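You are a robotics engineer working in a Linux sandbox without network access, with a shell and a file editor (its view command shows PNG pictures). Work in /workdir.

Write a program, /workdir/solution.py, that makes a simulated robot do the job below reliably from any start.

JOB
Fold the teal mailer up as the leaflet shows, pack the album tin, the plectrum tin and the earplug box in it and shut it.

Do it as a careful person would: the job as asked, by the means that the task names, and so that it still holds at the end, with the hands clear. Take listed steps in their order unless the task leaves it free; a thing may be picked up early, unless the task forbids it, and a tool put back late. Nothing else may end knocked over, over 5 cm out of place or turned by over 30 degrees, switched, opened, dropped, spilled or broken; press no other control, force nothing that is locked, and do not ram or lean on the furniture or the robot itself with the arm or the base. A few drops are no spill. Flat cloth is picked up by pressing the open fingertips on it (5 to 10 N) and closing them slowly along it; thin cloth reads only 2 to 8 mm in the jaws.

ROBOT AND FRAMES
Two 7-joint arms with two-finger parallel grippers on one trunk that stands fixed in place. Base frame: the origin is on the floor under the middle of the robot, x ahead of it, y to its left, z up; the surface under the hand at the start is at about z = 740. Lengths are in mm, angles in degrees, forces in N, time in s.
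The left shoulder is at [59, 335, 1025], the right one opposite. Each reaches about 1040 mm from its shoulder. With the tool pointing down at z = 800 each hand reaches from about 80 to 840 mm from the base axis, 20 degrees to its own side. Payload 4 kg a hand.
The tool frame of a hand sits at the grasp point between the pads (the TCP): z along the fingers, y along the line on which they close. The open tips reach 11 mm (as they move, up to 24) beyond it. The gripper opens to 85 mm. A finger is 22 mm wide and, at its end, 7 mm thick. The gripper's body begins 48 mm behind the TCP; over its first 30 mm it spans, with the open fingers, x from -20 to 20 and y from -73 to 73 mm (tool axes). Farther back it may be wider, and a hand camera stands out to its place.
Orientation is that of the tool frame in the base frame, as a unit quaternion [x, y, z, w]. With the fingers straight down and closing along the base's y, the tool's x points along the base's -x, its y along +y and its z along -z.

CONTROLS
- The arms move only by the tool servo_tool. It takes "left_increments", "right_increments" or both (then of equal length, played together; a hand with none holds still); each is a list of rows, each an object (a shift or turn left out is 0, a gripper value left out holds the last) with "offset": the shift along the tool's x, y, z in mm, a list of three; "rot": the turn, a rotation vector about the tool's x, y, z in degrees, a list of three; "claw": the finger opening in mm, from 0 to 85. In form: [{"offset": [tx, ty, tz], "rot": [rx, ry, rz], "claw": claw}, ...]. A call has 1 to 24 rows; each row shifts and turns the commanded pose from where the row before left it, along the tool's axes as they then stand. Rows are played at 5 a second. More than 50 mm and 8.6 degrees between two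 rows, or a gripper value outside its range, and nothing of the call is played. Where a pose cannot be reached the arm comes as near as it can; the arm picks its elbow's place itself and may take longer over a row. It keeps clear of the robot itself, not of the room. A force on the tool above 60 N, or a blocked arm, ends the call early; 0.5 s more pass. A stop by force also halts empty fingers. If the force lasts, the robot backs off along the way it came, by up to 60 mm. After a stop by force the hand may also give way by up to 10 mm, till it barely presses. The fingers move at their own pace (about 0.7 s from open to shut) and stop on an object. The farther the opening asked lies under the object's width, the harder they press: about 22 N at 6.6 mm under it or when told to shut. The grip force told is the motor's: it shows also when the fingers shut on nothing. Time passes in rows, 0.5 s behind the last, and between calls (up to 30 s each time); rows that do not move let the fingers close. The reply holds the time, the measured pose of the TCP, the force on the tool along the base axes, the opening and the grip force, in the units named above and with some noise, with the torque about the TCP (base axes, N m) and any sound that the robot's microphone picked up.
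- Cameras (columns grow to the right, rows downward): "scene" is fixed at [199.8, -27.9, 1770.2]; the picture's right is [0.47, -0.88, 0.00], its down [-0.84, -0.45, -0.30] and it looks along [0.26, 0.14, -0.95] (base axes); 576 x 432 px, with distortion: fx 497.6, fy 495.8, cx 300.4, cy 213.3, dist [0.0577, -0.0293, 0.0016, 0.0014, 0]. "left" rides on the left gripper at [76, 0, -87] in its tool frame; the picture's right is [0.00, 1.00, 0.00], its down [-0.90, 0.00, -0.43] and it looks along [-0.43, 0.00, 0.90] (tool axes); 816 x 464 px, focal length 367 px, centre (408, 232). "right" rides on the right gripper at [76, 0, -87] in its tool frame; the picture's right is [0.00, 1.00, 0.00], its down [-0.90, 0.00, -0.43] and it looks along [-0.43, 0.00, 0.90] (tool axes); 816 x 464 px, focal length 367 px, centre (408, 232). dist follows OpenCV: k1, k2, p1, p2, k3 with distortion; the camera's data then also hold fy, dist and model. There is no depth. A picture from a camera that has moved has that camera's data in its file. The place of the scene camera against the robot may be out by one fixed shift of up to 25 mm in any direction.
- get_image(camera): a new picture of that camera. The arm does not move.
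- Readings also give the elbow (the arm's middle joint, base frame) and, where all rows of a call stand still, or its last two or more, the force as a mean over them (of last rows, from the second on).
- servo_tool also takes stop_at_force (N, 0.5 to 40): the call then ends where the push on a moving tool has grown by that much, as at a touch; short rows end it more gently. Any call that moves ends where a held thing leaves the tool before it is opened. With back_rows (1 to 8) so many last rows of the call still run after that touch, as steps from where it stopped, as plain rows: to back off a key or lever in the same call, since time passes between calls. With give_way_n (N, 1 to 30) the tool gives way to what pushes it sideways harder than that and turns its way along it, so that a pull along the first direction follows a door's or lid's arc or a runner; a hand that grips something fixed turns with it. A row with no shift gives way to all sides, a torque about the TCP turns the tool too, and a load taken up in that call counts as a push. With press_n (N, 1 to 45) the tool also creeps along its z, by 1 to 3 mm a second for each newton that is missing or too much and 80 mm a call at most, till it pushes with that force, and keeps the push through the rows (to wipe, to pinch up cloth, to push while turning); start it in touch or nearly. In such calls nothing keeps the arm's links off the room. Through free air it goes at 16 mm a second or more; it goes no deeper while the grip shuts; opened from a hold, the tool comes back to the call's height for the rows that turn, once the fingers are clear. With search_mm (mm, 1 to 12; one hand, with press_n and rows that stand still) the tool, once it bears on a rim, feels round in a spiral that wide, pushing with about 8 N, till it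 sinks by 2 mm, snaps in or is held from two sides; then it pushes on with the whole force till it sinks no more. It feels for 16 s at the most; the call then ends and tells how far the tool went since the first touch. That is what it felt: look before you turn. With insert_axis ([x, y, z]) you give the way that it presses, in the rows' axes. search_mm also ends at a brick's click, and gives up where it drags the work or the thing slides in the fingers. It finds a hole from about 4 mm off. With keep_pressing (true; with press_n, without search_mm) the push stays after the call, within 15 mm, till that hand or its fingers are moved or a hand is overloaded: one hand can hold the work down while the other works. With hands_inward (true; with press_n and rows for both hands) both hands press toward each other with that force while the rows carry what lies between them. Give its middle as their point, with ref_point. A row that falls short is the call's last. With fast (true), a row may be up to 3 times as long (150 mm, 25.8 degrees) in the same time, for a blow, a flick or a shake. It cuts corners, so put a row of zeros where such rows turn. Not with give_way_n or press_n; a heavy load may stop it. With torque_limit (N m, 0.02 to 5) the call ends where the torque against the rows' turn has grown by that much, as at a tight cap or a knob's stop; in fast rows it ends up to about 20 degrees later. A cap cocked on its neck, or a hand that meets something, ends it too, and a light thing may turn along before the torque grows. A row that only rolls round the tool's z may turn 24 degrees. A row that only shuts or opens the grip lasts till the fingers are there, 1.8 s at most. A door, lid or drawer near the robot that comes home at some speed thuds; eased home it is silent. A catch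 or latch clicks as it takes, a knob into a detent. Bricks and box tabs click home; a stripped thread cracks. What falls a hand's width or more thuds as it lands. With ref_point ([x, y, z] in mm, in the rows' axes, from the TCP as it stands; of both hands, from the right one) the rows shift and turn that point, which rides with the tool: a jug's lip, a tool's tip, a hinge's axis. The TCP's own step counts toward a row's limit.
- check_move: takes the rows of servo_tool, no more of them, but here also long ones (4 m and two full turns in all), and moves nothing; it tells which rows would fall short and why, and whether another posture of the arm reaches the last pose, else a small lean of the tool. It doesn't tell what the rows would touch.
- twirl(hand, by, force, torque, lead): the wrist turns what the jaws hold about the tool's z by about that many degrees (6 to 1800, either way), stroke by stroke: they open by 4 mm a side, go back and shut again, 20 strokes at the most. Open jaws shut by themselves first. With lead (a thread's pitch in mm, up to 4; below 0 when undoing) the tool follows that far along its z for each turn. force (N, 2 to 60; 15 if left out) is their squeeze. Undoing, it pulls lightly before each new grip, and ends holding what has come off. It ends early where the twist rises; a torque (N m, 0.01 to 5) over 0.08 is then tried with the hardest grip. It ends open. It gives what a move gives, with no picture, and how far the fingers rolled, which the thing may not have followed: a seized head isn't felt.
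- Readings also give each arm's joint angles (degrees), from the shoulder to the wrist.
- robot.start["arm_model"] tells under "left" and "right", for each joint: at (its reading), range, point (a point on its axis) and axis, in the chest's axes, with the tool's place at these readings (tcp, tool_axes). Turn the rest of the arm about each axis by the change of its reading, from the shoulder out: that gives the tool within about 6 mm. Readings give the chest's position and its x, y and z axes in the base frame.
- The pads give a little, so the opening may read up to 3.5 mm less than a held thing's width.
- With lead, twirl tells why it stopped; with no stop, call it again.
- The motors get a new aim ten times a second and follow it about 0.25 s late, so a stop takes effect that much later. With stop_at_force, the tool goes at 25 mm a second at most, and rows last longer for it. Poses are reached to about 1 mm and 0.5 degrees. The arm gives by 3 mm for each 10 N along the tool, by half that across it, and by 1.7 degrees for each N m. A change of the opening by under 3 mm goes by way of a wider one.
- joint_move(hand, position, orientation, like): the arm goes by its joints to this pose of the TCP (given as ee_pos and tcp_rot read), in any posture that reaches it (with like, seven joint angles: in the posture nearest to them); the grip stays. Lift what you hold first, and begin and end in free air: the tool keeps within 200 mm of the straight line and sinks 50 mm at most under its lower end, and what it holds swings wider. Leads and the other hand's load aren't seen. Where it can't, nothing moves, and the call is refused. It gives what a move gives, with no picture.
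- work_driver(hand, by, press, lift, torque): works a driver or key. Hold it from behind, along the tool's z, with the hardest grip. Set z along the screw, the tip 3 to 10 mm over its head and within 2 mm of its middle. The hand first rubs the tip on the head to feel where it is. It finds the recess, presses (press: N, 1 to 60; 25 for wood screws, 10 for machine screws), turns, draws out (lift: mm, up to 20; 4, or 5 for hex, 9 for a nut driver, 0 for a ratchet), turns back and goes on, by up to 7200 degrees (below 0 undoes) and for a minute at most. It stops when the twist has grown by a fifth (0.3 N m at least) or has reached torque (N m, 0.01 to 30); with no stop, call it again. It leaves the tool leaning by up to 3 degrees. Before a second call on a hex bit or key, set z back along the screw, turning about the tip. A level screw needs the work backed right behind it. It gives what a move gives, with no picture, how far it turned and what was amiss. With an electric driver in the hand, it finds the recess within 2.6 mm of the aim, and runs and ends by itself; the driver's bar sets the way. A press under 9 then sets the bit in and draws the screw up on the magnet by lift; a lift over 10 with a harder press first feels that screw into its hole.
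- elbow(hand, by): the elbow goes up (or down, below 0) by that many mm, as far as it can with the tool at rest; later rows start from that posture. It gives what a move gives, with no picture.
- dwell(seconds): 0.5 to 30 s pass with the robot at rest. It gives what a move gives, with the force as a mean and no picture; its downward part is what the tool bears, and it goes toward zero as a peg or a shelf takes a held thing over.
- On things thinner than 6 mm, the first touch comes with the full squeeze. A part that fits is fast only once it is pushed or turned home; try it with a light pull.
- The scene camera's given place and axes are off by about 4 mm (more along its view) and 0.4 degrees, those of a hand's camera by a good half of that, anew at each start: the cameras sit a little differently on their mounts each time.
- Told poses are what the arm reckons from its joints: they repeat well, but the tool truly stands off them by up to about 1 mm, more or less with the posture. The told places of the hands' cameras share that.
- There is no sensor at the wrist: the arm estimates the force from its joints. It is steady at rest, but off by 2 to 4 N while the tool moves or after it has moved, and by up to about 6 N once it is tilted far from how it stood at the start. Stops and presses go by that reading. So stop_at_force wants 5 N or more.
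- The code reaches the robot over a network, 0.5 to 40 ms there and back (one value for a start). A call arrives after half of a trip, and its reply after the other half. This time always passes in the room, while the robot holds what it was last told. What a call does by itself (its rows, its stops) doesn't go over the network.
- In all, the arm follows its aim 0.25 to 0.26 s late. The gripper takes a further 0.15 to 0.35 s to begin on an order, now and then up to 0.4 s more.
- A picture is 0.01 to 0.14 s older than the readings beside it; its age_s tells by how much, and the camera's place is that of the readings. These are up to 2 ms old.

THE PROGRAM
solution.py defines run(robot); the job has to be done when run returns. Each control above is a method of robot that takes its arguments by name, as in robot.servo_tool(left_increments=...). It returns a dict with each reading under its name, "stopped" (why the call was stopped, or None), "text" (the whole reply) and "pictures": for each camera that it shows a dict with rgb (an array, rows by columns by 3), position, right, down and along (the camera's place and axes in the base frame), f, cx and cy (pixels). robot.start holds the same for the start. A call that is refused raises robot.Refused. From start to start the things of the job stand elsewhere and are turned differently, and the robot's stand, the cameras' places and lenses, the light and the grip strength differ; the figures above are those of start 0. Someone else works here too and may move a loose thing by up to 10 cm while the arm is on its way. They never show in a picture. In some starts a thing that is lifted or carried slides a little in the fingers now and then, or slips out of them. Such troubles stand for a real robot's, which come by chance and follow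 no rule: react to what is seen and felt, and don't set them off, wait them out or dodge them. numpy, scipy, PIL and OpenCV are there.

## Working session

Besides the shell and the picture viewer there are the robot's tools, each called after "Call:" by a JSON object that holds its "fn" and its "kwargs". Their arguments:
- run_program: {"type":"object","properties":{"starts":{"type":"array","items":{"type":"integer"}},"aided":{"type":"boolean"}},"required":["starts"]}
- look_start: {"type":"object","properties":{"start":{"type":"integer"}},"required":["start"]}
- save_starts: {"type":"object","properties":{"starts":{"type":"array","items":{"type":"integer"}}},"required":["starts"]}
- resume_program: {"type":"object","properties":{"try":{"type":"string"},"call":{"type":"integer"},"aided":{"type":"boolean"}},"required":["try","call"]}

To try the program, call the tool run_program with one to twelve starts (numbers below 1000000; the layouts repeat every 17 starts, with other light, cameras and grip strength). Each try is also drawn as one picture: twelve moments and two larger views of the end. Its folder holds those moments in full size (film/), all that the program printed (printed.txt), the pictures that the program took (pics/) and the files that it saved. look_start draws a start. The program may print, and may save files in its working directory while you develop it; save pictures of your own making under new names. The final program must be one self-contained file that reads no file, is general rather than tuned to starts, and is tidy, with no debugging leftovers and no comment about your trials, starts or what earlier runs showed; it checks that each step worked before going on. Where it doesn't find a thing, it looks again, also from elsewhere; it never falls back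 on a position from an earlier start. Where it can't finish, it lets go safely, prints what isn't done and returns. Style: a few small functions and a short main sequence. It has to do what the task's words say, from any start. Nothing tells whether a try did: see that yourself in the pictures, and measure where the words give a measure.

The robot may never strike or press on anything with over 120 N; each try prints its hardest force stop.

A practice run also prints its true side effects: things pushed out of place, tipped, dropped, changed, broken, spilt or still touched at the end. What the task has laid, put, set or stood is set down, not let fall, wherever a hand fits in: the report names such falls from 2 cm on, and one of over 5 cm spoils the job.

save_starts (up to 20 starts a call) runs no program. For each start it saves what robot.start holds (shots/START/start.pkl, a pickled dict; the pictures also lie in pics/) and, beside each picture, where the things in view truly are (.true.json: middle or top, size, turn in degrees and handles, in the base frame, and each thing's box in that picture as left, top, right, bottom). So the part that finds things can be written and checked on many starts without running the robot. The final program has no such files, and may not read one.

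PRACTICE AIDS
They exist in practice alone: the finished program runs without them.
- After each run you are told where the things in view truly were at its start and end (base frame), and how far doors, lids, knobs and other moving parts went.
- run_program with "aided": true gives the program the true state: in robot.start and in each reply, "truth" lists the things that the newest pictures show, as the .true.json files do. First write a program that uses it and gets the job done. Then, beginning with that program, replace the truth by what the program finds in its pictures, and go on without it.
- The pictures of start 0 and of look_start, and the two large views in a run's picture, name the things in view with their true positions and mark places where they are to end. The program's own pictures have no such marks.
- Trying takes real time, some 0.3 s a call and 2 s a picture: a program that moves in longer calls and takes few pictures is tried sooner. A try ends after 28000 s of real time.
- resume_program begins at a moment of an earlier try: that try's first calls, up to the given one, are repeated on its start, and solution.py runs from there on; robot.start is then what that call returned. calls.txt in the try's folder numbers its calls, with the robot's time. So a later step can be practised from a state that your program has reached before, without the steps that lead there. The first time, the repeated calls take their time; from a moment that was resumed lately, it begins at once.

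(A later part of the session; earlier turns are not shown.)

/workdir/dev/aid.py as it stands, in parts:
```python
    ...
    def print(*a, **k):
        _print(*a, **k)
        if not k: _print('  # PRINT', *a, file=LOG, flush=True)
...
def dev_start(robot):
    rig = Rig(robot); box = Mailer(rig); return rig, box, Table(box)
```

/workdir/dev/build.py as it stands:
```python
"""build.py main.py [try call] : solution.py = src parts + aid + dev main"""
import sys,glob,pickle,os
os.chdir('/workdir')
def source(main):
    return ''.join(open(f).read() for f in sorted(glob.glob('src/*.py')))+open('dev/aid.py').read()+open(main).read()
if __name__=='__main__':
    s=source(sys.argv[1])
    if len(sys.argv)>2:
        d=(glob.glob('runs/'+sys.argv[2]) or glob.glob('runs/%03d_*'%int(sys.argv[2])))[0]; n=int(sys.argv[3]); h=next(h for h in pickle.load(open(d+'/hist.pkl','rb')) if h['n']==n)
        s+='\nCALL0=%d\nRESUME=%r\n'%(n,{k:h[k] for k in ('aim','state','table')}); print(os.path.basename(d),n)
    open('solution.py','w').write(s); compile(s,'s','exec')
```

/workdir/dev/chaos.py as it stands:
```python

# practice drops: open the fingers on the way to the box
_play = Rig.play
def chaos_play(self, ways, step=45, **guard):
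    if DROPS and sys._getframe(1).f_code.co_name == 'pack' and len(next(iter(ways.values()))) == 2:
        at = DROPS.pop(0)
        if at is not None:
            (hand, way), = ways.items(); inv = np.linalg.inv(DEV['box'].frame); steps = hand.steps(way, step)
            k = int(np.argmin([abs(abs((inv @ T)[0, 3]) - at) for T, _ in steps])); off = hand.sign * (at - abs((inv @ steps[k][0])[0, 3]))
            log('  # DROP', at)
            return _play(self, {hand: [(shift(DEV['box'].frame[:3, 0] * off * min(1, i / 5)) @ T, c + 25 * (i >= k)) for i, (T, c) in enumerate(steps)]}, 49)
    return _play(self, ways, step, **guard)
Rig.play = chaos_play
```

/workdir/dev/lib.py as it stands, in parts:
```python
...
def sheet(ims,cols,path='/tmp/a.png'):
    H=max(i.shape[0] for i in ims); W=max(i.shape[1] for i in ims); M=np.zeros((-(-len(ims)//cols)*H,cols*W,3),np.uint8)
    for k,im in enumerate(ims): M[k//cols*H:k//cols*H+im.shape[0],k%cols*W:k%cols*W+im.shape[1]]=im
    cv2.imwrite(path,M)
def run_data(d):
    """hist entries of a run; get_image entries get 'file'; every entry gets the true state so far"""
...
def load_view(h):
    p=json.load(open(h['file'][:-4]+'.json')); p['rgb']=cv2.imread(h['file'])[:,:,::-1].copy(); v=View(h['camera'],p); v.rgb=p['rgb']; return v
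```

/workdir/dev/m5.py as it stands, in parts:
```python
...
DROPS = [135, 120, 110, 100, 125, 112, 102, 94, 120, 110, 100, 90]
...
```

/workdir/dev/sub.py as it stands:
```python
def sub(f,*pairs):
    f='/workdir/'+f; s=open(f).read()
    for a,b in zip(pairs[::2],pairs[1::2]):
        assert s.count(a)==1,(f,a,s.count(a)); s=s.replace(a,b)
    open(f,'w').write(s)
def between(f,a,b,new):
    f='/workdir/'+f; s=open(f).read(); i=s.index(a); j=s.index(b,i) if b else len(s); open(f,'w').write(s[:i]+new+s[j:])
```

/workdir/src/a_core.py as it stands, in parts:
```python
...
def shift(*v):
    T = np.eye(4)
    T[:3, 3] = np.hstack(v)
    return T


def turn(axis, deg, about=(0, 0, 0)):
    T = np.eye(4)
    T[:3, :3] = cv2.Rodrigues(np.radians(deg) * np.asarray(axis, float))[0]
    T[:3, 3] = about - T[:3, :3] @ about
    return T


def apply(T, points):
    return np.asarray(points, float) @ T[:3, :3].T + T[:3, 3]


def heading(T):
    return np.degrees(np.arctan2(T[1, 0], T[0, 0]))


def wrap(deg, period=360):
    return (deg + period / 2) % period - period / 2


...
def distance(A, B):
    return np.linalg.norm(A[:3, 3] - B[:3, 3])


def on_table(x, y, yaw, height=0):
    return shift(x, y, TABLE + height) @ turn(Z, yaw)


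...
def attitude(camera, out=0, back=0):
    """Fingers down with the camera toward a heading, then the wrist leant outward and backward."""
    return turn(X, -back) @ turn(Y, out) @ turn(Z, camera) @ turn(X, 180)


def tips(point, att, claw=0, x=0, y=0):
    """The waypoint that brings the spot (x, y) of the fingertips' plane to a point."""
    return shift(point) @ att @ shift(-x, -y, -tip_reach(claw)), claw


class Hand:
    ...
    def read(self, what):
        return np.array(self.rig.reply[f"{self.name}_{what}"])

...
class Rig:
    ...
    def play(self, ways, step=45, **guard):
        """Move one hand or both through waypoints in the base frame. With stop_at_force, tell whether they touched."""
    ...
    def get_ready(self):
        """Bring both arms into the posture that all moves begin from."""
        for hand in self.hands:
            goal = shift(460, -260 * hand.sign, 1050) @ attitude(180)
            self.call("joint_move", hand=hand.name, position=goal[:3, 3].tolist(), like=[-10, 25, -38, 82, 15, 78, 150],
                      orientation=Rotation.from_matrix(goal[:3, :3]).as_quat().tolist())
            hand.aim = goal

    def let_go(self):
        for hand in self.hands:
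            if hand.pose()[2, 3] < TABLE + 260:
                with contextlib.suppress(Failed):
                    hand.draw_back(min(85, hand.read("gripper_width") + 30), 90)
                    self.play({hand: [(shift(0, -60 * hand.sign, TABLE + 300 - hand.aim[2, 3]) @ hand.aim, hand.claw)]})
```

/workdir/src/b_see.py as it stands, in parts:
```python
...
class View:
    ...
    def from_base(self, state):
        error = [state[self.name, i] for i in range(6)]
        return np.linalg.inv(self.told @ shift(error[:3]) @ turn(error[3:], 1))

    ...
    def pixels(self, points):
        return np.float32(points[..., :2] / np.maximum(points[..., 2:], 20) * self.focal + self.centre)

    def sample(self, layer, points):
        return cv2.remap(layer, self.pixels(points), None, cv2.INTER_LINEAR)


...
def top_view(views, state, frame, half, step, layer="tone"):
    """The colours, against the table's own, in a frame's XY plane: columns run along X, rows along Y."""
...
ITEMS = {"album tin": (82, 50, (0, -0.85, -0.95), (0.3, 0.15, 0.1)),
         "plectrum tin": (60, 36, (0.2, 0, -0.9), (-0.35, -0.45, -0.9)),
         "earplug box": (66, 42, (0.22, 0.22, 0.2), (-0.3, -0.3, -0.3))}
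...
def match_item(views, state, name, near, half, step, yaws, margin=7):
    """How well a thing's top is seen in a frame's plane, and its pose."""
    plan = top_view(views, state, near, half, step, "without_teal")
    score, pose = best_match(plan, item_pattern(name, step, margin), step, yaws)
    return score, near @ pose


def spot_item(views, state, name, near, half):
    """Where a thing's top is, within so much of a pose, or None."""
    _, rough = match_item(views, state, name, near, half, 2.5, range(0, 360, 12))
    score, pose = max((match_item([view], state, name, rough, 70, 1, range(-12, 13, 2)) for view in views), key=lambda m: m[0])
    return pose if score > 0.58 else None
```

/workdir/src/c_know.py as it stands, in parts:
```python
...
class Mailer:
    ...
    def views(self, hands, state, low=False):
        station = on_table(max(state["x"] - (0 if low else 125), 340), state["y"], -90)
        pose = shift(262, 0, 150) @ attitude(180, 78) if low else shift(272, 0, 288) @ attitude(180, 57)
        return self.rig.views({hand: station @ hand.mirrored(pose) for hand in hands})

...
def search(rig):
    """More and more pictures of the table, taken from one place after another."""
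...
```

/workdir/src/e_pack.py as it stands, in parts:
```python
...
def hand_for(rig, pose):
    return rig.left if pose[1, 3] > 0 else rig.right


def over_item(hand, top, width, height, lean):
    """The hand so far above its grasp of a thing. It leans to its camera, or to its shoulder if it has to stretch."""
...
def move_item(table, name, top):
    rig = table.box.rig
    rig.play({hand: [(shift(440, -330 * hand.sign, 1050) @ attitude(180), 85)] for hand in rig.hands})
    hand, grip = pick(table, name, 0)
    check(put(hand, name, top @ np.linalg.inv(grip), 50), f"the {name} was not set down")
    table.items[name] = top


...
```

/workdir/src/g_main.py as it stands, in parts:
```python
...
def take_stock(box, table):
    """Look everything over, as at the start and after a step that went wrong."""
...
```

View /tmp/a.png

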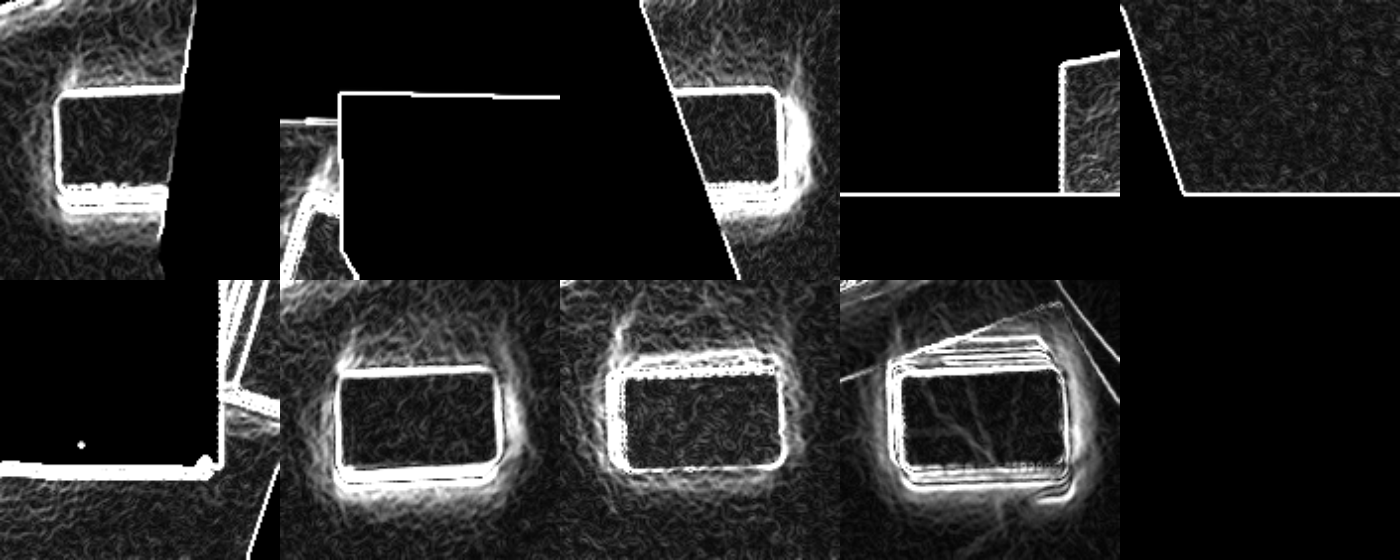

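```bash
cd /workdir && cat > /tmp/e.py <<'E'
exec(open('dev/sub.py').read())
between('src/b_see.py','def spot_item(',None,'''def spot_underside(views, state, name, near, half):
    """Where there is a plain grey patch of a thing's size, as it shows when it has fallen on its face, or None."""
    for view, limit in itertools.product(views, (0.03, 0.02, 0.013)):
        plan = cv2.GaussianBlur(top_view([view], state, near, min(half, 450), 1), (0, 0), 0.8)
        plain = (np.linalg.norm(np.gradient(plan, axis=(0, 1)), axis=(0, 3)) < limit) & (np.ptp(plan, axis=2) < 0.25)
        plain = cv2.morphologyEx(np.uint8(plain), cv2.MORPH_OPEN, cv2.getStructuringElement(cv2.MORPH_ELLIPSE, (15, 15)))
        for patch in cv2.findContours(plain, cv2.RETR_LIST, cv2.CHAIN_APPROX_SIMPLE)[0]:
            middle, (a, b), yaw = cv2.minAreaRect(patch)
            if np.allclose((max(a, b) + 6, min(a, b) + 6), ITEMS[name][:2], atol=3.5) and -cv2.contourArea(patch, True) > 0.87 * a * b:
                return near @ shift(np.subtract(middle, len(plan) // 2), 0) @ turn(Z, yaw + 90 * (b > a))
    return None


def spot_item(views, state, name, near, half):
    """Where a thing's top is, within so much of a pose, or None."""
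    _, rough = match_item(views, state, name, near, half, 2.5, range(0, 360, 12))
    score, pose = max((match_item([view], state, name, rough, 70, 1, range(-12, 13, 2)) for view in views), key=lambda m: m[0])
    return pose if score > 0.58 else spot_underside(views, state, name, near, half)
''')
E
python3 /tmp/e.py; cat > /tmp/v.py <<'E'
exec(open('dev/lib.py').read())
H=run_data('039_start15')
S=[h for h in H if 'file' in h and h['where'][0]=='search'][-8:]; V=[load_view(h) for h in S]; st=S[0]['state']
for name in ITEMS:
    for v in V:
        t=time.time(); r=spot_underside([v],st,name,on_table(540,50,0,16),700)
        print(None if r is None else (r[:2,3].round(1),round(heading(r))),end=' ')
    print(time.time()-t)
E
python3 /tmp/v.py
cat > dev/m6.py <<'E'

def main(robot):
    rig, box, table = dev_start(robot)
    take_stock(box, table)
    for name in ITEMS:
        try:
            top = table.items[name]; hand = hand_for(rig, top); w = ITEMS[name][1]
            move_item(table, name, on_table(*top[:2, 3], 90 * hand.sign, 16))
            top = table.items[name]
            def at(z, lean, claw): return top @ tips((0, 0, z - 16), attitude(0, lean), w)[0] @ shift(0, 0, 8), claw
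            rig.play({hand: [at(120, 0, 80), at(70, -38, 80), at(30, -38, 80), at(15, -38, 80), at(15, -38, 80)] + [at(15, -38, w - 7)] * 5 + [at(110, -38, w - 7), at(110, 70, w - 7), at(75, 70, w - 7), at(ITEMS[name][0] / 2 + 18, 76, w - 7)] + [at(ITEMS[name][0] / 2 + 18, 76, 80)] * 5 + [at(160, 60, 80), at(200, 0, 85)]}, step=30)
            rig.view(hand)
            rig.views({hand: over_item(hand, top @ turn(Z, 90 * hand.sign) @ shift(-20, 40, 0), w, 170, 0)})
        except Failed as e:
            print(name, e); rig.let_go(); rig.get_ready()
    rig.get_ready()
    for v in search(rig): pass
E
python3 dev/build.py dev/m6.py
```

```text
None None None None None None (array([488.2, -17.6]), 17) (array([487.5, -17.4]), 17) 0.13799619674682617
None None None None None None None None 0.41838622093200684
None None None None None None None None 0.4223177433013916
```

Call:
{"fn": "run_program", "kwargs": {"starts": [1,3,8,12,14], "aided": true}}

```text
start 1: the program ran to its end; ended at 142 s after 74 calls; force stops 0; side effects: album tin was dropped, not set down; plectrum tin was dropped, not set down; earplug box was dropped, not set down; album tin was let fall 5 cm into its place; plectrum tin was let fall 10 cm into its place; earplug box was let fall 6 cm into its place; picture: runs/040_start1/film.png
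truly, at the start (base frame, mm): teal mailer middle [429.0, -82.0, 741.0], turned -85.0 degrees; album tin middle [444.0, 276.0, 748.0], turned -146.0 degrees; teal mailer inside top [433.0, -81.0, 743.0], turned -85.0 degrees; plectrum tin middle [640.0, 145.0, 748.0], turned -165.0 degrees; earplug box middle [663.0, -289.0, 748.0], turned 156.0 degrees; teal mailer left inner wall middle [413.0, 114.0, 741.0], turned to 0.0 degrees (shut 90.0, open 0.0); teal mailer left wall top middle [416.0, 76.0, 741.0], turned to 0.0 degrees (shut 90.0, open 0.0); teal mailer left back ear middle [508.0, 29.0, 741.0], turned to 0.0 degrees (shut 90.0, open 0.0); teal mailer left outer wall middle [419.0, 37.0, 741.0], turned to -0.0 degrees (shut 90.0, open 0.0); teal mailer left lid wing middle [597.0, 31.0, 741.0], turned to 0.0 degrees (shut 90.0, open 0.0); teal mailer right back ear middle [526.0, -178.0, 741.0], turned to 0.0 degrees (shut 90.0, open 0.0); teal mailer right wall top middle [443.0, -239.0, 741.0], turned to 0.0 degrees (shut 90.0, open 0.0); teal mailer right outer wall middle [440.0, -200.0, 741.0], turned to -0.0 degrees (shut 90.0, open 0.0); teal mailer right inner wall middle [446.0, -277.0, 741.0], turned to 0.0 degrees (shut 90.0, open 0.0); teal mailer right lid wing middle [614.0, -164.0, 741.0], turned to 0.0 degrees (shut 90.0, open 0.0); teal mailer back wall middle [519.0, -74.0, 741.0], turned to -0.0 degrees (shut 90.0, open 0.0)
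truly, at the end (base frame, mm): teal mailer middle [430.0, -82.0, 742.0], turned -85.0 degrees; album tin middle [442.0, 224.0, 748.0], turned 102.0 degrees; teal mailer inside top [434.0, -82.0, 743.0], turned -85.0 degrees; plectrum tin middle [640.0, 208.0, 748.0], turned -90.0 degrees; earplug box middle [669.0, -263.0, 748.0], turned -91.0 degrees; teal mailer right outer wall middle [441.0, -201.0, 742.0], turned to 0.0 degrees (shut 90.0, open 0.0); teal mailer left inner wall middle [412.0, 113.0, 742.0], turned to 0.0 degrees (shut 90.0, open 0.0); teal mailer right front ear middle [352.0, -194.0, 742.0], turned to 0.1 degrees (shut 90.0, open 0.0); teal mailer right wall top middle [445.0, -239.0, 742.0], turned to -0.0 degrees (shut 90.0, open 0.0); teal mailer left wall top middle [416.0, 75.0, 742.0], turned to -0.0 degrees (shut 90.0, open 0.0); teal mailer front wall middle [341.0, -90.0, 741.0], turned to 0.0 degrees (shut 90.0, open 0.0); teal mailer right back ear middle [527.0, -178.0, 742.0], turned to 0.1 degrees (shut 90.0, open 0.0); teal mailer right inner wall middle [448.0, -277.0, 742.0], turned to -0.0 degrees (shut 90.0, open 0.0); teal mailer left outer wall middle [419.0, 36.0, 742.0], turned to 0.0 degrees (shut 90.0, open 0.0); teal mailer back wall middle [519.0, -74.0, 742.0], turned to 0.0 degrees (shut 90.0, open 0.0); teal mailer left back ear middle [508.0, 29.0, 742.0], turned to 0.0 degrees (shut 90.0, open 0.0)
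truly, parts that move: teal mailer left inner wall turns from 90 (shut) to 0 (open) degrees: 0 at the start, 0 to 0 on the way, 0 at the end; teal mailer left wall top turns from 90 (shut) to 0 (open) degrees: 0 at the start, 0 to 0 on the way, -0 at the end; teal mailer left back ear turns from 90 (shut) to 0 (open) degrees: 0 at the start, 0 to 0 on the way, 0 at the end; teal mailer left outer wall turns from 90 (shut) to 0 (open) degrees: -0 at the start, -0 to -0 on the way, 0 at the end; teal mailer left lid wing turns from 90 (shut) to 0 (open) degrees: 0 at the start, 0 to 0 on the way, 0 at the end; teal mailer right back ear turns from 90 (shut) to 0 (open) degrees: 0 at the start, 0 to 0.1 on the way, 0.1 at the end; teal mailer right wall top turns from 90 (shut) to 0 (open) degrees: 0 at the start, 0 to 0 on the way, -0 at the end; teal mailer right outer wall turns from 90 (shut) to 0 (open) degrees: -0 at the start, -0 to -0 on the way, 0 at the end
plectrum tin a pose was out of reach

start 3: the program ran to its end; ended at 150 s after 80 calls; force stops 0; side effects: album tin was dropped, not set down; plectrum tin was dropped, not set down; earplug box was dropped, not set down; album tin was let fall 6 cm into its place; plectrum tin was let fall 5 cm into its place; earplug box was let fall 5 cm into its place; picture: runs/040_start3/film.png
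truly, at the start (base frame, mm): teal mailer middle [430.0, 30.0, 741.0], turned -63.0 degrees; album tin middle [358.0, 331.0, 748.0], turned -90.0 degrees; teal mailer inside top [434.0, 32.0, 743.0], turned -63.0 degrees; plectrum tin middle [478.0, 287.0, 748.0], turned 80.0 degrees; earplug box middle [456.0, -297.0, 748.0], turned -91.0 degrees; teal mailer right inner wall middle [520.0, -144.0, 741.0], turned to 0.0 degrees (shut 90.0, open 0.0); teal mailer right wall top middle [503.0, -110.0, 741.0], turned to 0.0 degrees (shut 90.0, open 0.0); teal mailer right outer wall middle [485.0, -76.0, 741.0], turned to -0.0 degrees (shut 90.0, open 0.0); teal mailer right back ear middle [556.0, -22.0, 741.0], turned to 0.0 degrees (shut 90.0, open 0.0); teal mailer right front ear middle [400.0, -103.0, 741.0], turned to -0.0 degrees (shut 90.0, open 0.0); leaflet middle [798.0, -107.0, 873.0], turned -95.0 degrees; teal mailer right lid wing middle [632.0, 24.0, 741.0], turned to 0.0 degrees (shut 90.0, open 0.0); teal mailer back wall middle [510.0, 71.0, 741.0], turned to -0.0 degrees (shut 90.0, open 0.0); teal mailer front wall middle [351.0, -11.0, 741.0], turned to 0.0 degrees (shut 90.0, open 0.0); teal mailer left lid wing middle [542.0, 199.0, 741.0], turned to 0.0 degrees (shut 90.0, open 0.0); teal mailer left back ear middle [461.0, 163.0, 741.0], turned to 0.0 degrees (shut 90.0, open 0.0)
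truly, at the end (base frame, mm): teal mailer middle [431.0, 29.0, 742.0], turned -62.0 degrees; album tin middle [354.0, 308.0, 748.0], turned 112.0 degrees; teal mailer inside top [434.0, 31.0, 743.0], turned -62.0 degrees; plectrum tin middle [479.0, 247.0, 748.0], turned -92.0 degrees; earplug box middle [458.0, -272.0, 748.0], turned 90.0 degrees; teal mailer left back ear middle [461.0, 162.0, 742.0], turned to 0.0 degrees (shut 90.0, open 0.0); teal mailer left outer wall middle [376.0, 135.0, 742.0], turned to 0.3 degrees (shut 90.0, open 0.0); teal mailer right front ear middle [401.0, -104.0, 742.0], turned to 0.0 degrees (shut 90.0, open 0.0); teal mailer left wall top middle [358.0, 169.0, 742.0], turned to -0.6 degrees (shut 90.0, open 0.0); teal mailer left inner wall middle [340.0, 203.0, 742.0], turned to 0.6 degrees (shut 90.0, open 0.0); teal mailer right wall top middle [504.0, -111.0, 742.0], turned to -0.0 degrees (shut 90.0, open 0.0); teal mailer right inner wall middle [521.0, -144.0, 742.0], turned to -0.0 degrees (shut 90.0, open 0.0); teal mailer right outer wall middle [486.0, -76.0, 742.0], turned to 0.0 degrees (shut 90.0, open 0.0); teal mailer back wall middle [510.0, 71.0, 741.0], turned to -0.0 degrees (shut 90.0, open 0.0); teal mailer left lid wing middle [542.0, 198.0, 742.0], turned to 0.2 degrees (shut 90.0, open 0.0); teal mailer left front ear middle [304.0, 81.0, 742.0], turned to -0.0 degrees (shut 90.0, open 0.0)
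truly, parts that move: teal mailer right inner wall turns from 90 (shut) to 0 (open) degrees: 0 at the start, 0 to 0 on the way, -0 at the end; teal mailer right wall top turns from 90 (shut) to 0 (open) degrees: 0 at the start, 0 to 0 on the way, -0 at the end; teal mailer right outer wall turns from 90 (shut) to 0 (open) degrees: -0 at the start, -0 to -0 on the way, 0 at the end; teal mailer right back ear turns from 90 (shut) to 0 (open) degrees: 0 at the start, 0 to 0 on the way, 0 at the end; teal mailer right front ear turns from 90 (shut) to 0 (open) degrees: -0 at the start, -0 to -0 on the way, 0 at the end; teal mailer right lid wing turns from 90 (shut) to 0 (open) degrees: 0 at the start, 0 to 0 on the way, 0 at the end; teal mailer back wall turns from 90 (shut) to 0 (open) degrees: -0 at the start, -0 to -0 on the way, -0 at the end; teal mailer front wall turns from 90 (shut) to 0 (open) degrees: 0 at the start, 0 to 0 on the way, -0 at the end

start 8: the program ran to its end; ended at 141 s after 74 calls; force stops 0; side effects: plectrum tin was dropped, not set down; earplug box was dropped, not set down; plectrum tin was let fall 7 cm into its place; earplug box was let fall 5 cm into its place; picture: runs/040_start8/film.png
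truly, at the start (base frame, mm): teal mailer middle [582.0, -85.0, 741.0], turned -123.0 degrees; album tin middle [542.0, 204.0, 748.0], turned 69.0 degrees; teal mailer inside top [586.0, -88.0, 743.0], turned -123.0 degrees; plectrum tin middle [664.0, 210.0, 748.0], turned 39.0 degrees; earplug box middle [547.0, -363.0, 748.0], turned 49.0 degrees; teal mailer right outer wall middle [518.0, -185.0, 741.0], turned to -0.0 degrees (shut 90.0, open 0.0); teal mailer right wall top middle [497.0, -218.0, 741.0], turned to 0.0 degrees (shut 90.0, open 0.0); teal mailer right inner wall middle [476.0, -250.0, 741.0], turned to 0.0 degrees (shut 90.0, open 0.0); teal mailer right front ear middle [452.0, -125.0, 741.0], turned to -0.0 degrees (shut 90.0, open 0.0); teal mailer right back ear middle [600.0, -221.0, 741.0], turned to 0.0 degrees (shut 90.0, open 0.0); teal mailer front wall middle [507.0, -37.0, 741.0], turned to 0.0 degrees (shut 90.0, open 0.0); teal mailer back wall middle [658.0, -134.0, 741.0], turned to -0.0 degrees (shut 90.0, open 0.0); teal mailer right lid wing middle [678.0, -264.0, 741.0], turned to 0.0 degrees (shut 90.0, open 0.0); teal mailer left front ear middle [565.0, 50.0, 741.0], turned to -0.0 degrees (shut 90.0, open 0.0); teal mailer lid middle [731.0, -182.0, 741.0], turned to -0.0 degrees (shut 90.0, open 0.0); teal mailer left outer wall middle [647.0, 15.0, 741.0], turned to -0.0 degrees (shut 90.0, open 0.0)
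truly, at the end (base frame, mm): teal mailer middle [582.0, -86.0, 742.0], turned -123.0 degrees; album tin middle [542.0, 204.0, 748.0], turned 90.0 degrees; teal mailer inside top [586.0, -88.0, 743.0], turned -123.0 degrees; plectrum tin middle [664.0, 226.0, 770.0], turned -89.0 degrees; earplug box middle [552.0, -338.0, 748.0], turned -92.0 degrees; teal mailer right front ear middle [452.0, -125.0, 742.0], turned to 0.0 degrees (shut 90.0, open 0.0); teal mailer right wall top middle [496.0, -218.0, 742.0], turned to 1.2 degrees (shut 90.0, open 0.0); teal mailer right outer wall middle [518.0, -185.0, 742.0], turned to -0.0 degrees (shut 90.0, open 0.0); teal mailer right inner wall middle [476.0, -250.0, 742.0], turned to -0.0 degrees (shut 90.0, open 0.0); teal mailer front wall middle [507.0, -37.0, 742.0], turned to -0.1 degrees (shut 90.0, open 0.0); teal mailer left front ear middle [565.0, 50.0, 742.0], turned to 0.0 degrees (shut 90.0, open 0.0); teal mailer right back ear middle [600.0, -221.0, 742.0], turned to 0.0 degrees (shut 90.0, open 0.0); teal mailer back wall middle [657.0, -134.0, 742.0], turned to 0.0 degrees (shut 90.0, open 0.0); teal mailer left outer wall middle [647.0, 14.0, 742.0], turned to 0.0 degrees (shut 90.0, open 0.0); teal mailer left wall top middle [668.0, 47.0, 742.0], turned to -0.0 degrees (shut 90.0, open 0.0); teal mailer right lid wing middle [677.0, -264.0, 742.0], turned to 0.0 degrees (shut 90.0, open 0.0)
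truly, parts that move: teal mailer right outer wall turns from 90 (shut) to 0 (open) degrees: -0 at the start, -0 to -0 on the way, -0 at the end; teal mailer right wall top turns from 90 (shut) to 0 (open) degrees: 0 at the start, 0 to 1.2 on the way, 1.2 at the end; teal mailer right inner wall turns from 90 (shut) to 0 (open) degrees: 0 at the start, 0 to 0 on the way, -0 at the end; teal mailer right front ear turns from 90 (shut) to 0 (open) degrees: -0 at the start, -0 to -0 on the way, 0 at the end; teal mailer right back ear turns from 90 (shut) to 0 (open) degrees: 0 at the start, 0 to 0 on the way, 0 at the end; teal mailer front wall turns from 90 (shut) to 0 (open) degrees: 0 at the start, -0.1 to 0 on the way, -0.1 at the end; teal mailer back wall turns from 90 (shut) to 0 (open) degrees: -0 at the start, -0 to -0 on the way, 0 at the end; teal mailer right lid wing turns from 90 (shut) to 0 (open) degrees: 0 at the start, 0 to 0 on the way, 0 at the end
plectrum tin a pose was out of reach

start 12: the program ran to its end; ended at 141 s after 75 calls; force stops 0; side effects: earplug box was dropped, not set down; album tin was let fall 3 cm into its place; plectrum tin was let fall 3 cm into its place; earplug box was let fall 5 cm into its place; picture: runs/040_start12/film.png
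truly, at the start (base frame, mm): teal mailer middle [502.0, 85.0, 741.0], turned -129.0 degrees; album tin middle [459.0, 318.0, 748.0], turned 70.0 degrees; teal mailer inside top [505.0, 82.0, 743.0], turned -129.0 degrees; plectrum tin middle [696.0, 325.0, 748.0], turned -9.0 degrees; earplug box middle [663.0, -265.0, 748.0], turned 101.0 degrees; teal mailer right inner wall middle [378.0, -67.0, 741.0], turned to 0.0 degrees (shut 90.0, open 0.0); teal mailer right back ear middle [505.0, -52.0, 741.0], turned to 0.0 degrees (shut 90.0, open 0.0); teal mailer right wall top middle [402.0, -38.0, 741.0], turned to 0.0 degrees (shut 90.0, open 0.0); teal mailer right outer wall middle [427.0, -8.0, 741.0], turned to -0.0 degrees (shut 90.0, open 0.0); teal mailer right lid wing middle [577.0, -103.0, 741.0], turned to 0.0 degrees (shut 90.0, open 0.0); teal mailer left front ear middle [500.0, 221.0, 741.0], turned to -0.0 degrees (shut 90.0, open 0.0); teal mailer back wall middle [572.0, 28.0, 741.0], turned to -0.0 degrees (shut 90.0, open 0.0); teal mailer right front ear middle [368.0, 60.0, 741.0], turned to -0.0 degrees (shut 90.0, open 0.0); teal mailer front wall middle [433.0, 141.0, 741.0], turned to 0.0 degrees (shut 90.0, open 0.0); teal mailer left outer wall middle [577.0, 177.0, 741.0], turned to -0.0 degrees (shut 90.0, open 0.0); teal mailer left wall top middle [602.0, 207.0, 741.0], turned to 0.0 degrees (shut 90.0, open 0.0)
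truly, at the end (base frame, mm): teal mailer middle [503.0, 86.0, 742.0], turned -129.0 degrees; album tin middle [457.0, 286.0, 748.0], turned -79.0 degrees; teal mailer inside top [507.0, 83.0, 743.0], turned -129.0 degrees; plectrum tin middle [700.0, 280.0, 748.0], turned -91.0 degrees; earplug box middle [666.0, -236.0, 748.0], turned -88.0 degrees; teal mailer front wall middle [434.0, 142.0, 742.0], turned to 0.0 degrees (shut 90.0, open 0.0); teal mailer right inner wall middle [380.0, -67.0, 742.0], turned to 0.0 degrees (shut 90.0, open 0.0); teal mailer left front ear middle [500.0, 222.0, 742.0], turned to 0.0 degrees (shut 90.0, open 0.0); teal mailer right front ear middle [370.0, 60.0, 742.0], turned to 0.1 degrees (shut 90.0, open 0.0); teal mailer right wall top middle [404.0, -37.0, 742.0], turned to 0.0 degrees (shut 90.0, open 0.0); teal mailer right back ear middle [507.0, -50.0, 742.0], turned to 0.1 degrees (shut 90.0, open 0.0); teal mailer right outer wall middle [429.0, -7.0, 742.0], turned to 0.0 degrees (shut 90.0, open 0.0); teal mailer left outer wall middle [578.0, 178.0, 742.0], turned to -0.0 degrees (shut 90.0, open 0.0); teal mailer right lid wing middle [580.0, -102.0, 742.0], turned to 0.2 degrees (shut 90.0, open 0.0); teal mailer left wall top middle [603.0, 209.0, 742.0], turned to 0.0 degrees (shut 90.0, open 0.0); teal mailer back wall middle [573.0, 30.0, 742.0], turned to -0.0 degrees (shut 90.0, open 0.0)
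truly, parts that move: teal mailer right inner wall turns from 90 (shut) to 0 (open) degrees: 0 at the start, 0 to 0 on the way, 0 at the end; teal mailer right back ear turns from 90 (shut) to 0 (open) degrees: 0 at the start, 0 to 0.1 on the way, 0.1 at the end; teal mailer right wall top turns from 90 (shut) to 0 (open) degrees: 0 at the start, 0 to 0 on the way, 0 at the end; teal mailer right outer wall turns from 90 (shut) to 0 (open) degrees: -0 at the start, -0 to -0 on the way, 0 at the end; teal mailer right lid wing turns from 90 (shut) to 0 (open) degrees: 0 at the start, 0 to 0.2 on the way, 0.2 at the end; teal mailer left front ear turns from 90 (shut) to 0 (open) degrees: -0 at the start, -0 to -0 on the way, 0 at the end; teal mailer back wall turns from 90 (shut) to 0 (open) degrees: -0 at the start, -0 to -0 on the way, -0 at the end; teal mailer right front ear turns from 90 (shut) to 0 (open) degrees: -0 at the start, -0 to 0.1 on the way, 0.1 at the end

start 14: the program ran to its end; ended at 170 s after 81 calls; force stops 0; side effects: album tin was let fall 4 cm into its place; earplug box was let fall 4 cm into its place; picture: runs/040_start14/film.png
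truly, at the start (base frame, mm): teal mailer middle [419.0, 101.0, 741.0], turned -69.0 degrees; album tin middle [312.0, 439.0, 748.0], turned -102.0 degrees; teal mailer inside top [422.0, 103.0, 743.0], turned -69.0 degrees; plectrum tin middle [548.0, 483.0, 748.0], turned -34.0 degrees; earplug box middle [374.0, -169.0, 748.0], turned -40.0 degrees; teal mailer right front ear middle [374.0, -27.0, 741.0], turned to -0.0 degrees (shut 90.0, open 0.0); teal mailer front wall middle [335.0, 70.0, 741.0], turned to 0.0 degrees (shut 90.0, open 0.0); teal mailer right outer wall middle [461.0, -10.0, 741.0], turned to -0.0 degrees (shut 90.0, open 0.0); teal mailer right wall top middle [475.0, -46.0, 741.0], turned to 0.0 degrees (shut 90.0, open 0.0); teal mailer right inner wall middle [489.0, -82.0, 741.0], turned to 0.0 degrees (shut 90.0, open 0.0); teal mailer left front ear middle [299.0, 167.0, 741.0], turned to -0.0 degrees (shut 90.0, open 0.0); teal mailer right back ear middle [538.0, 36.0, 741.0], turned to 0.0 degrees (shut 90.0, open 0.0); teal mailer back wall middle [502.0, 134.0, 741.0], turned to -0.0 degrees (shut 90.0, open 0.0); teal mailer left outer wall middle [376.0, 213.0, 741.0], turned to -0.0 degrees (shut 90.0, open 0.0); teal mailer left lid wing middle [549.0, 257.0, 741.0], turned to 0.0 degrees (shut 90.0, open 0.0); teal mailer left back ear middle [464.0, 230.0, 741.0], turned to 0.0 degrees (shut 90.0, open 0.0)
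truly, at the end (base frame, mm): teal mailer middle [419.0, 101.0, 742.0], turned -69.0 degrees; album tin middle [319.0, 410.0, 748.0], turned 91.0 degrees; teal mailer inside top [422.0, 103.0, 743.0], turned -69.0 degrees; plectrum tin middle [550.0, 483.0, 748.0], turned -90.0 degrees; earplug box middle [384.0, -140.0, 748.0], turned 82.0 degrees; teal mailer left outer wall middle [376.0, 212.0, 742.0], turned to 0.0 degrees (shut 90.0, open 0.0); teal mailer left back ear middle [463.0, 230.0, 742.0], turned to -0.0 degrees (shut 90.0, open 0.0); teal mailer back wall middle [502.0, 134.0, 742.0], turned to -0.1 degrees (shut 90.0, open 0.0); teal mailer right inner wall middle [489.0, -82.0, 742.0], turned to -0.0 degrees (shut 90.0, open 0.0); teal mailer left wall top middle [362.0, 249.0, 742.0], turned to -0.1 degrees (shut 90.0, open 0.0); teal mailer left front ear middle [299.0, 167.0, 742.0], turned to 0.0 degrees (shut 90.0, open 0.0); teal mailer front wall middle [335.0, 69.0, 741.0], turned to 0.0 degrees (shut 90.0, open 0.0); teal mailer right wall top middle [475.0, -46.0, 742.0], turned to -0.0 degrees (shut 90.0, open 0.0); teal mailer right front ear middle [374.0, -27.0, 741.0], turned to -0.0 degrees (shut 90.0, open 0.0); teal mailer left inner wall middle [348.0, 284.0, 742.0], turned to 0.1 degrees (shut 90.0, open 0.0); teal mailer right outer wall middle [461.0, -10.0, 742.0], turned to 0.1 degrees (shut 90.0, open 0.0)
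truly, parts that move: teal mailer right front ear turns from 90 (shut) to 0 (open) degrees: -0 at the start, -0 to -0 on the way, -0 at the end; teal mailer front wall turns from 90 (shut) to 0 (open) degrees: 0 at the start, 0 to 0.1 on the way, 0 at the end; teal mailer right outer wall turns from 90 (shut) to 0 (open) degrees: -0 at the start, -0 to 0.1 on the way, 0.1 at the end; teal mailer right wall top turns from 90 (shut) to 0 (open) degrees: 0 at the start, 0 to 0 on the way, -0 at the end; teal mailer right inner wall turns from 90 (shut) to 0 (open) degrees: 0 at the start, 0 to 0 on the way, -0 at the end; teal mailer left front ear turns from 90 (shut) to 0 (open) degrees: -0 at the start, -0 to -0 on the way, 0 at the end; teal mailer right back ear turns from 90 (shut) to 0 (open) degrees: 0 at the start, 0 to 0 on the way, 0 at the end; teal mailer back wall turns from 90 (shut) to 0 (open) degrees: -0 at the start, -0.1 to -0 on the way, -0.1 at the end
```

```bash
cd /workdir
cat > dev/und.py <<'E'
exec(open('dev/lib.py').read())
ims=[]
for d in sorted(glob.glob('runs/040_*')):
    H=run_data(d[5:])
    for h in H:
        if 'file' in h and (h['where'][0]=='main' or h['n']>H[-1]['n']-13):
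            v=load_view(h); out=[]
            for name,T in h['items'].items():
                if T[2,2]>-.9: continue
                near=on_table(*T[:2,3],0,16)
                c=apply(v.from_base(h['state'])@T,[[(sx*(ITEMS[name][0]/2+5),sy*(ITEMS[name][1]/2+5),0) for sx in(1,-1) for sy in (1,-1)]])
                if v.sample(v.clear,c).min()<.9: continue
                r=spot_underside([v],h['state'],name,near,220)
                out.append(name[:3]+(' None' if r is None else ' %.0f,%.0f,%.0f'%(*(r-T)[:2,3],wrap(heading(r)-heading(T),180))))
                if h['where'][0]=='main' or r is None:
                    p=top_view([v],h['state'],near,70,1); im=cv2.resize(np.uint8(np.clip(np.exp(p)*150,0,255))[...,::-1],(180,180)); cv2.putText(im,out[-1]+' '+h['where'][0][0],(2,14),0,.45,(0,0,255)); ims.append(im)
            if out: print(d[-2:],h['n'],h['where'][0][0],*out,end=' | ')
sheet(ims[:40],8)
E
python3 dev/und.py
```

```text
t1 27 m alb 2,1,-0 | t1 29 m alb 1,-3,0 | t1 58 m ear 2,-0,1 | t1 60 m ear 0,0,1 | t1 64 s alb 0,-2,0 | t1 65 s ear -0,0,1 | t1 68 s ear 0,0,-0 | t1 70 s alb 2,-1,-0 | t1 73 s alb 0,-3,-0 | Traceback (most recent call last):
  File "/workdir/dev/und.py", line 11, in <module>
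    c=apply(v.from_base(h['state'])@T,[[(sx*(ITEMS[name][0]/2+5),sy*(ITEMS[name][1]/2+5),0) for sx in(1,-1) for sy in (1,-1)]])
                        ~^^^^^^^^^
KeyError: 'state'
```

View /tmp/a.png

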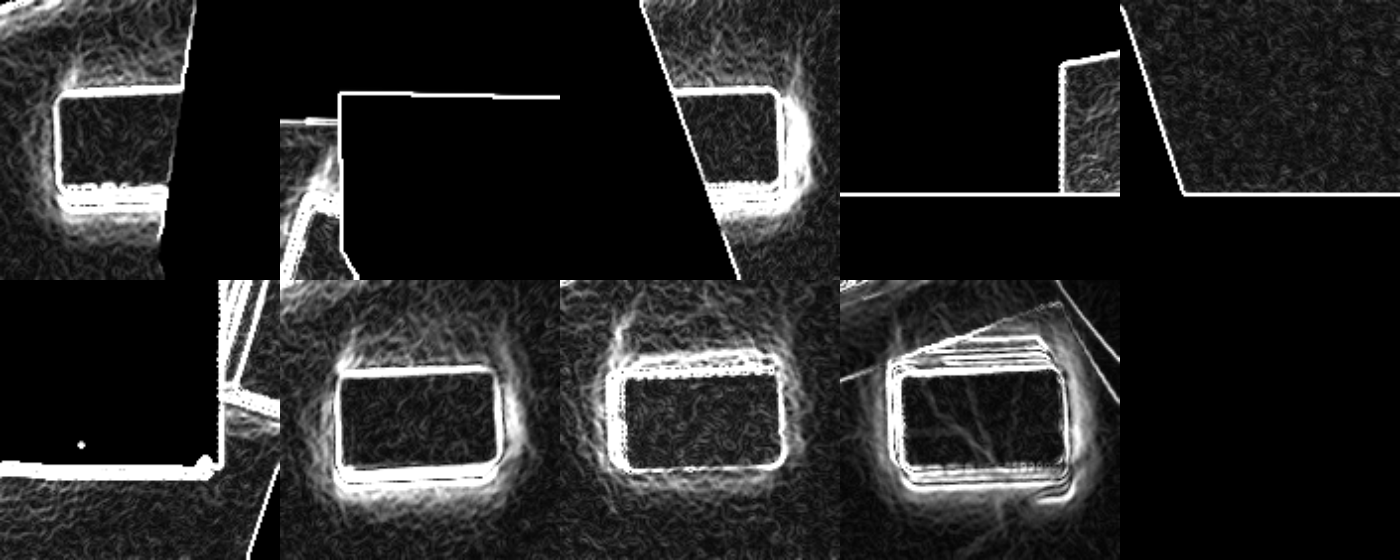

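```bash
cd /workdir && sed -i "s/    H=run_data(d\[5:\])/    H=run_data(d[5:]); H[-1]['state']=H[-2]['state']/" dev/und.py && python3 dev/und.py
```

```text
t1 27 m alb 2,1,-0 | t1 29 m alb 1,-3,0 | t1 58 m ear 2,-0,1 | t1 60 m ear 0,0,1 | t1 64 s alb 0,-2,0 | t1 65 s ear -0,0,1 | t1 68 s ear 0,0,-0 | t1 70 s alb 2,-1,-0 | t1 73 s alb 0,-3,-0 | t1 74 s alb None ear 0,0,1 | 12 27 m alb -0,-1,1 | 12 29 m alb -1,-2,1 | 12 43 m alb 2,-2,1 ple -0,-1,-1 | 12 45 m ple None | 12 59 m ear 0,0,-0 | 12 61 m ear 0,1,-1 | 12 65 s alb -0,-1,1 | 12 66 s ear -1,1,-0 | 12 68 s ple 0,-0,1 | 12 69 s ear 0,2,-2 | 12 71 s alb 1,-1,1 | 12 74 s alb -0,-2,-0 | 12 75 s ear -1,2,-0 | 14 27 m alb 0,1,0 | 14 29 m alb 0,1,-0 | 14 65 m ear 3,-1,-0 | 14 67 m ear -1,2,0 | 14 71 s alb -0,-1,-1 ear -0,2,-0 | 14 72 s ear -0,1,0 | 14 78 s ear -1,1,0 | 14 80 s ear 0,1,1 | 14 81 s ear -2,1,0 | t3 32 m alb -0,-1,0 | t3 34 m alb -0,-1,1 | t3 48 m alb 0,1,-0 ple 0,1,0 | t3 50 m ple -1,-1,0 | t3 64 m ear 2,-0,0 | t3 66 m ear -1,1,1 | t3 70 s alb -2,-2,1 ple -1,-1,0 | t3 71 s ear -0,0,0 | t3 76 s ple -2,0,2 | t3 77 s ear -1,0,0 | t3 79 s alb -1,-1,0 ple -1,-1,-0 | t3 80 s ple 1,-1,0 ear -0,0,0 | t8 58 m ear 1,-0,0 | t8 60 m ear -0,-0,0 | t8 68 s ear 0,0,2 | t8 71 s ear 0,0,2 | t8 74 s ear 0,1,2 | 
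```

View /tmp/a.png

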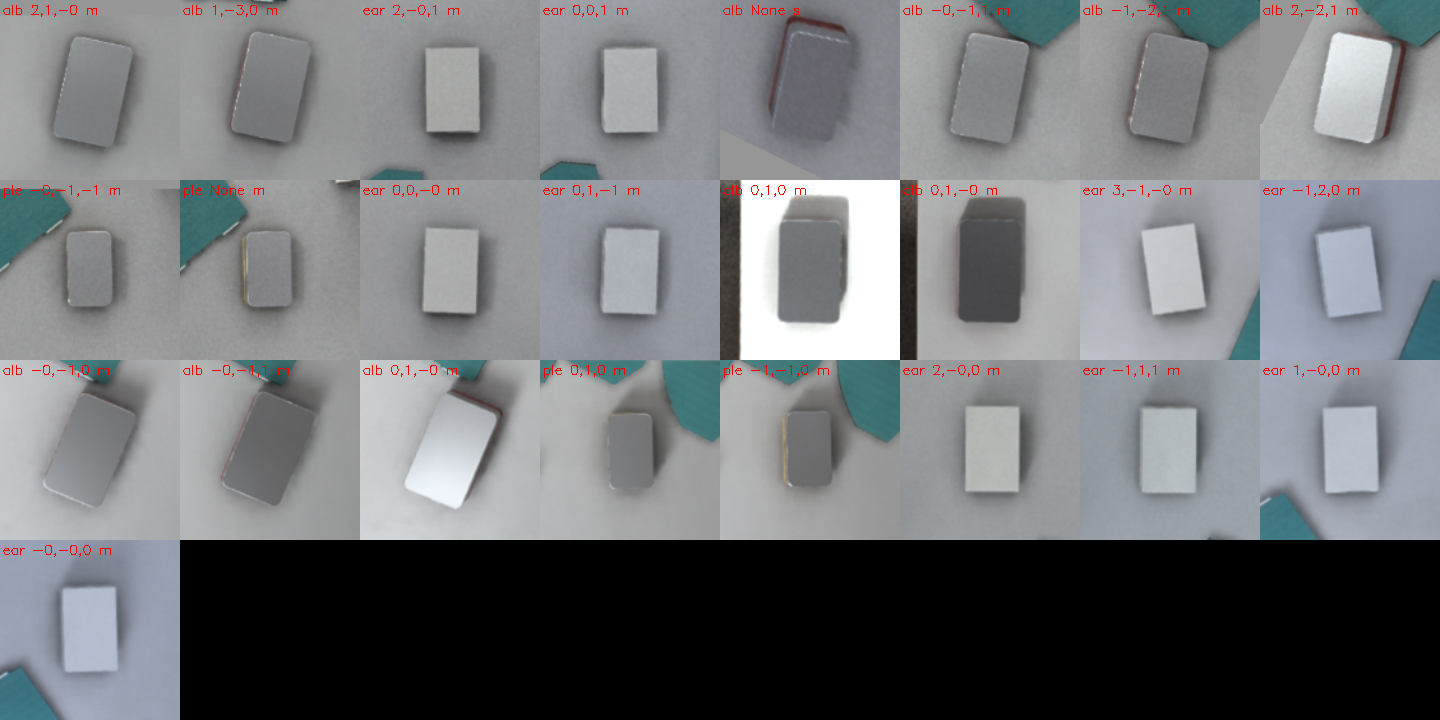

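```bash
cd /workdir && cat > /tmp/v.py <<'E'
exec(open('dev/lib.py').read())
import collections
S=collections.defaultdict(list); _ac=np.allclose
def ac(a,b,atol):
    if _ac(a,b,atol=7): S[b].append(np.subtract(a,b))
    return _ac(a,b,atol=atol)
np.allclose=ac
import io,contextlib
with contextlib.redirect_stdout(io.StringIO()): exec(open('dev/und.py').read().split('\n',1)[1])
for k,v in S.items(): print(k,np.round(np.percentile(v,[0,10,50,90,100],axis=0).T,1).tolist())
np.allclose=_ac
for d in sorted(glob.glob('runs/038_*'))[::2]+sorted(glob.glob('runs/040_*')):
    H=run_data(d[5:]); H[-1]['state']=H[-2]['state']; Sx=[h for h in H if 'file' in h and h['where'][0]=='search']; Sx=Sx[-8:] if '040' in d else Sx[:4]
    V=[load_view(h) for h in Sx]; st=H[-2]['state']; out=[]
    for name in ITEMS:
        T=H[H.index(Sx[-1])]['items'][name]
        for v in V:
            r=spot_underside([v],st,name,on_table(540,50,0,16),700)
            if r is not None and distance(r,T)>15: out.append(('FALSE',name,r[:2,3].round()))
        if '040' not in d:
            for v in V:
                p=v.pixels(apply(v.from_base(st)@T,[(50,35,0),(-50,35,0),(-50,-35,0),(50,-35,0)])); v.keep=v.without_teal.copy(); cv2.fillConvexPoly(v.without_teal,np.int32(p),(0,0,0))
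        _, rough = match_item(V, st, name, on_table(540,50,0,16),700, 2.5, range(0, 360, 12))
        s,p=max((match_item([v], st, name, rough, 70, 1, range(-12, 13, 2)) for v in V), key=lambda m: m[0])
        out.append('%s %.2f d%.0f y%.0f %s'%(name[:3],s,np.linalg.norm((p-T)[:2,3]),wrap(heading(p)-heading(T),180),'flip'*int(T[2,2]<0)))
        if '040' not in d:
            for v in V: v.without_teal=v.keep
    print(d[5:],*out)
E
python3 /tmp/v.py
```

```text
(82, 50) [[-2.0, -1.6, 0.3, 0.6, 1.0], [-1.0, -0.4, 1.1, 2.3, 4.8]]
(66, 42) [[0.0, 0.0, 1.0, 1.6, 2.0], [0.0, 0.0, 1.0, 1.6, 2.0]]
(60, 36) [[-5.5, -1.0, 0.6, 2.0, 2.0], [-4.3, -3.6, 0.4, 1.0, 3.0]]
038_start0 alb 0.29 d192 y-29  ple 0.28 d842 y48  ear 0.49 d289 y-78 
038_start12 alb 0.33 d750 y20  ple 0.38 d394 y15  ear 0.51 d642 y-11 
038_start14 alb 0.32 d201 y-78  ('FALSE', 'plectrum tin', array([ 625., -337.])) ple 0.34 d227 y46  ear 0.50 d587 y-52 
038_start2 alb 0.29 d615 y-16  ple 0.37 d423 y77  ear 0.52 d341 y70 
038_start4 alb 0.31 d548 y-35  ple 0.30 d463 y-6  ear 0.50 d327 y75 
038_start7 alb 0.31 d194 y-9  ('FALSE', 'plectrum tin', array([ 893., -289.])) ple 0.30 d894 y23  ear 0.47 d479 y-69 
040_start1 alb 0.28 d755 y-12 flip ple 0.83 d3 y-0  ear 0.64 d1 y1 flip
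040_start12 alb 0.20 d464 y-17 flip ple 0.35 d804 y15 flip ear 0.67 d1 y0 flip
040_start14 alb 0.33 d262 y89 flip ('FALSE', 'plectrum tin', array([ 628., -337.])) ple 0.91 d1 y0  ear 0.71 d3 y0 flip
040_start3 alb 0.23 d741 y-24 flip ('FALSE', 'plectrum tin', array([ 900., -253.])) ple 0.31 d771 y10 flip ear 0.73 d1 y0 flip
040_start8 alb 0.88 d1 y0  ple 0.50 d4 y-31  ear 0.73 d1 y0 flip
```

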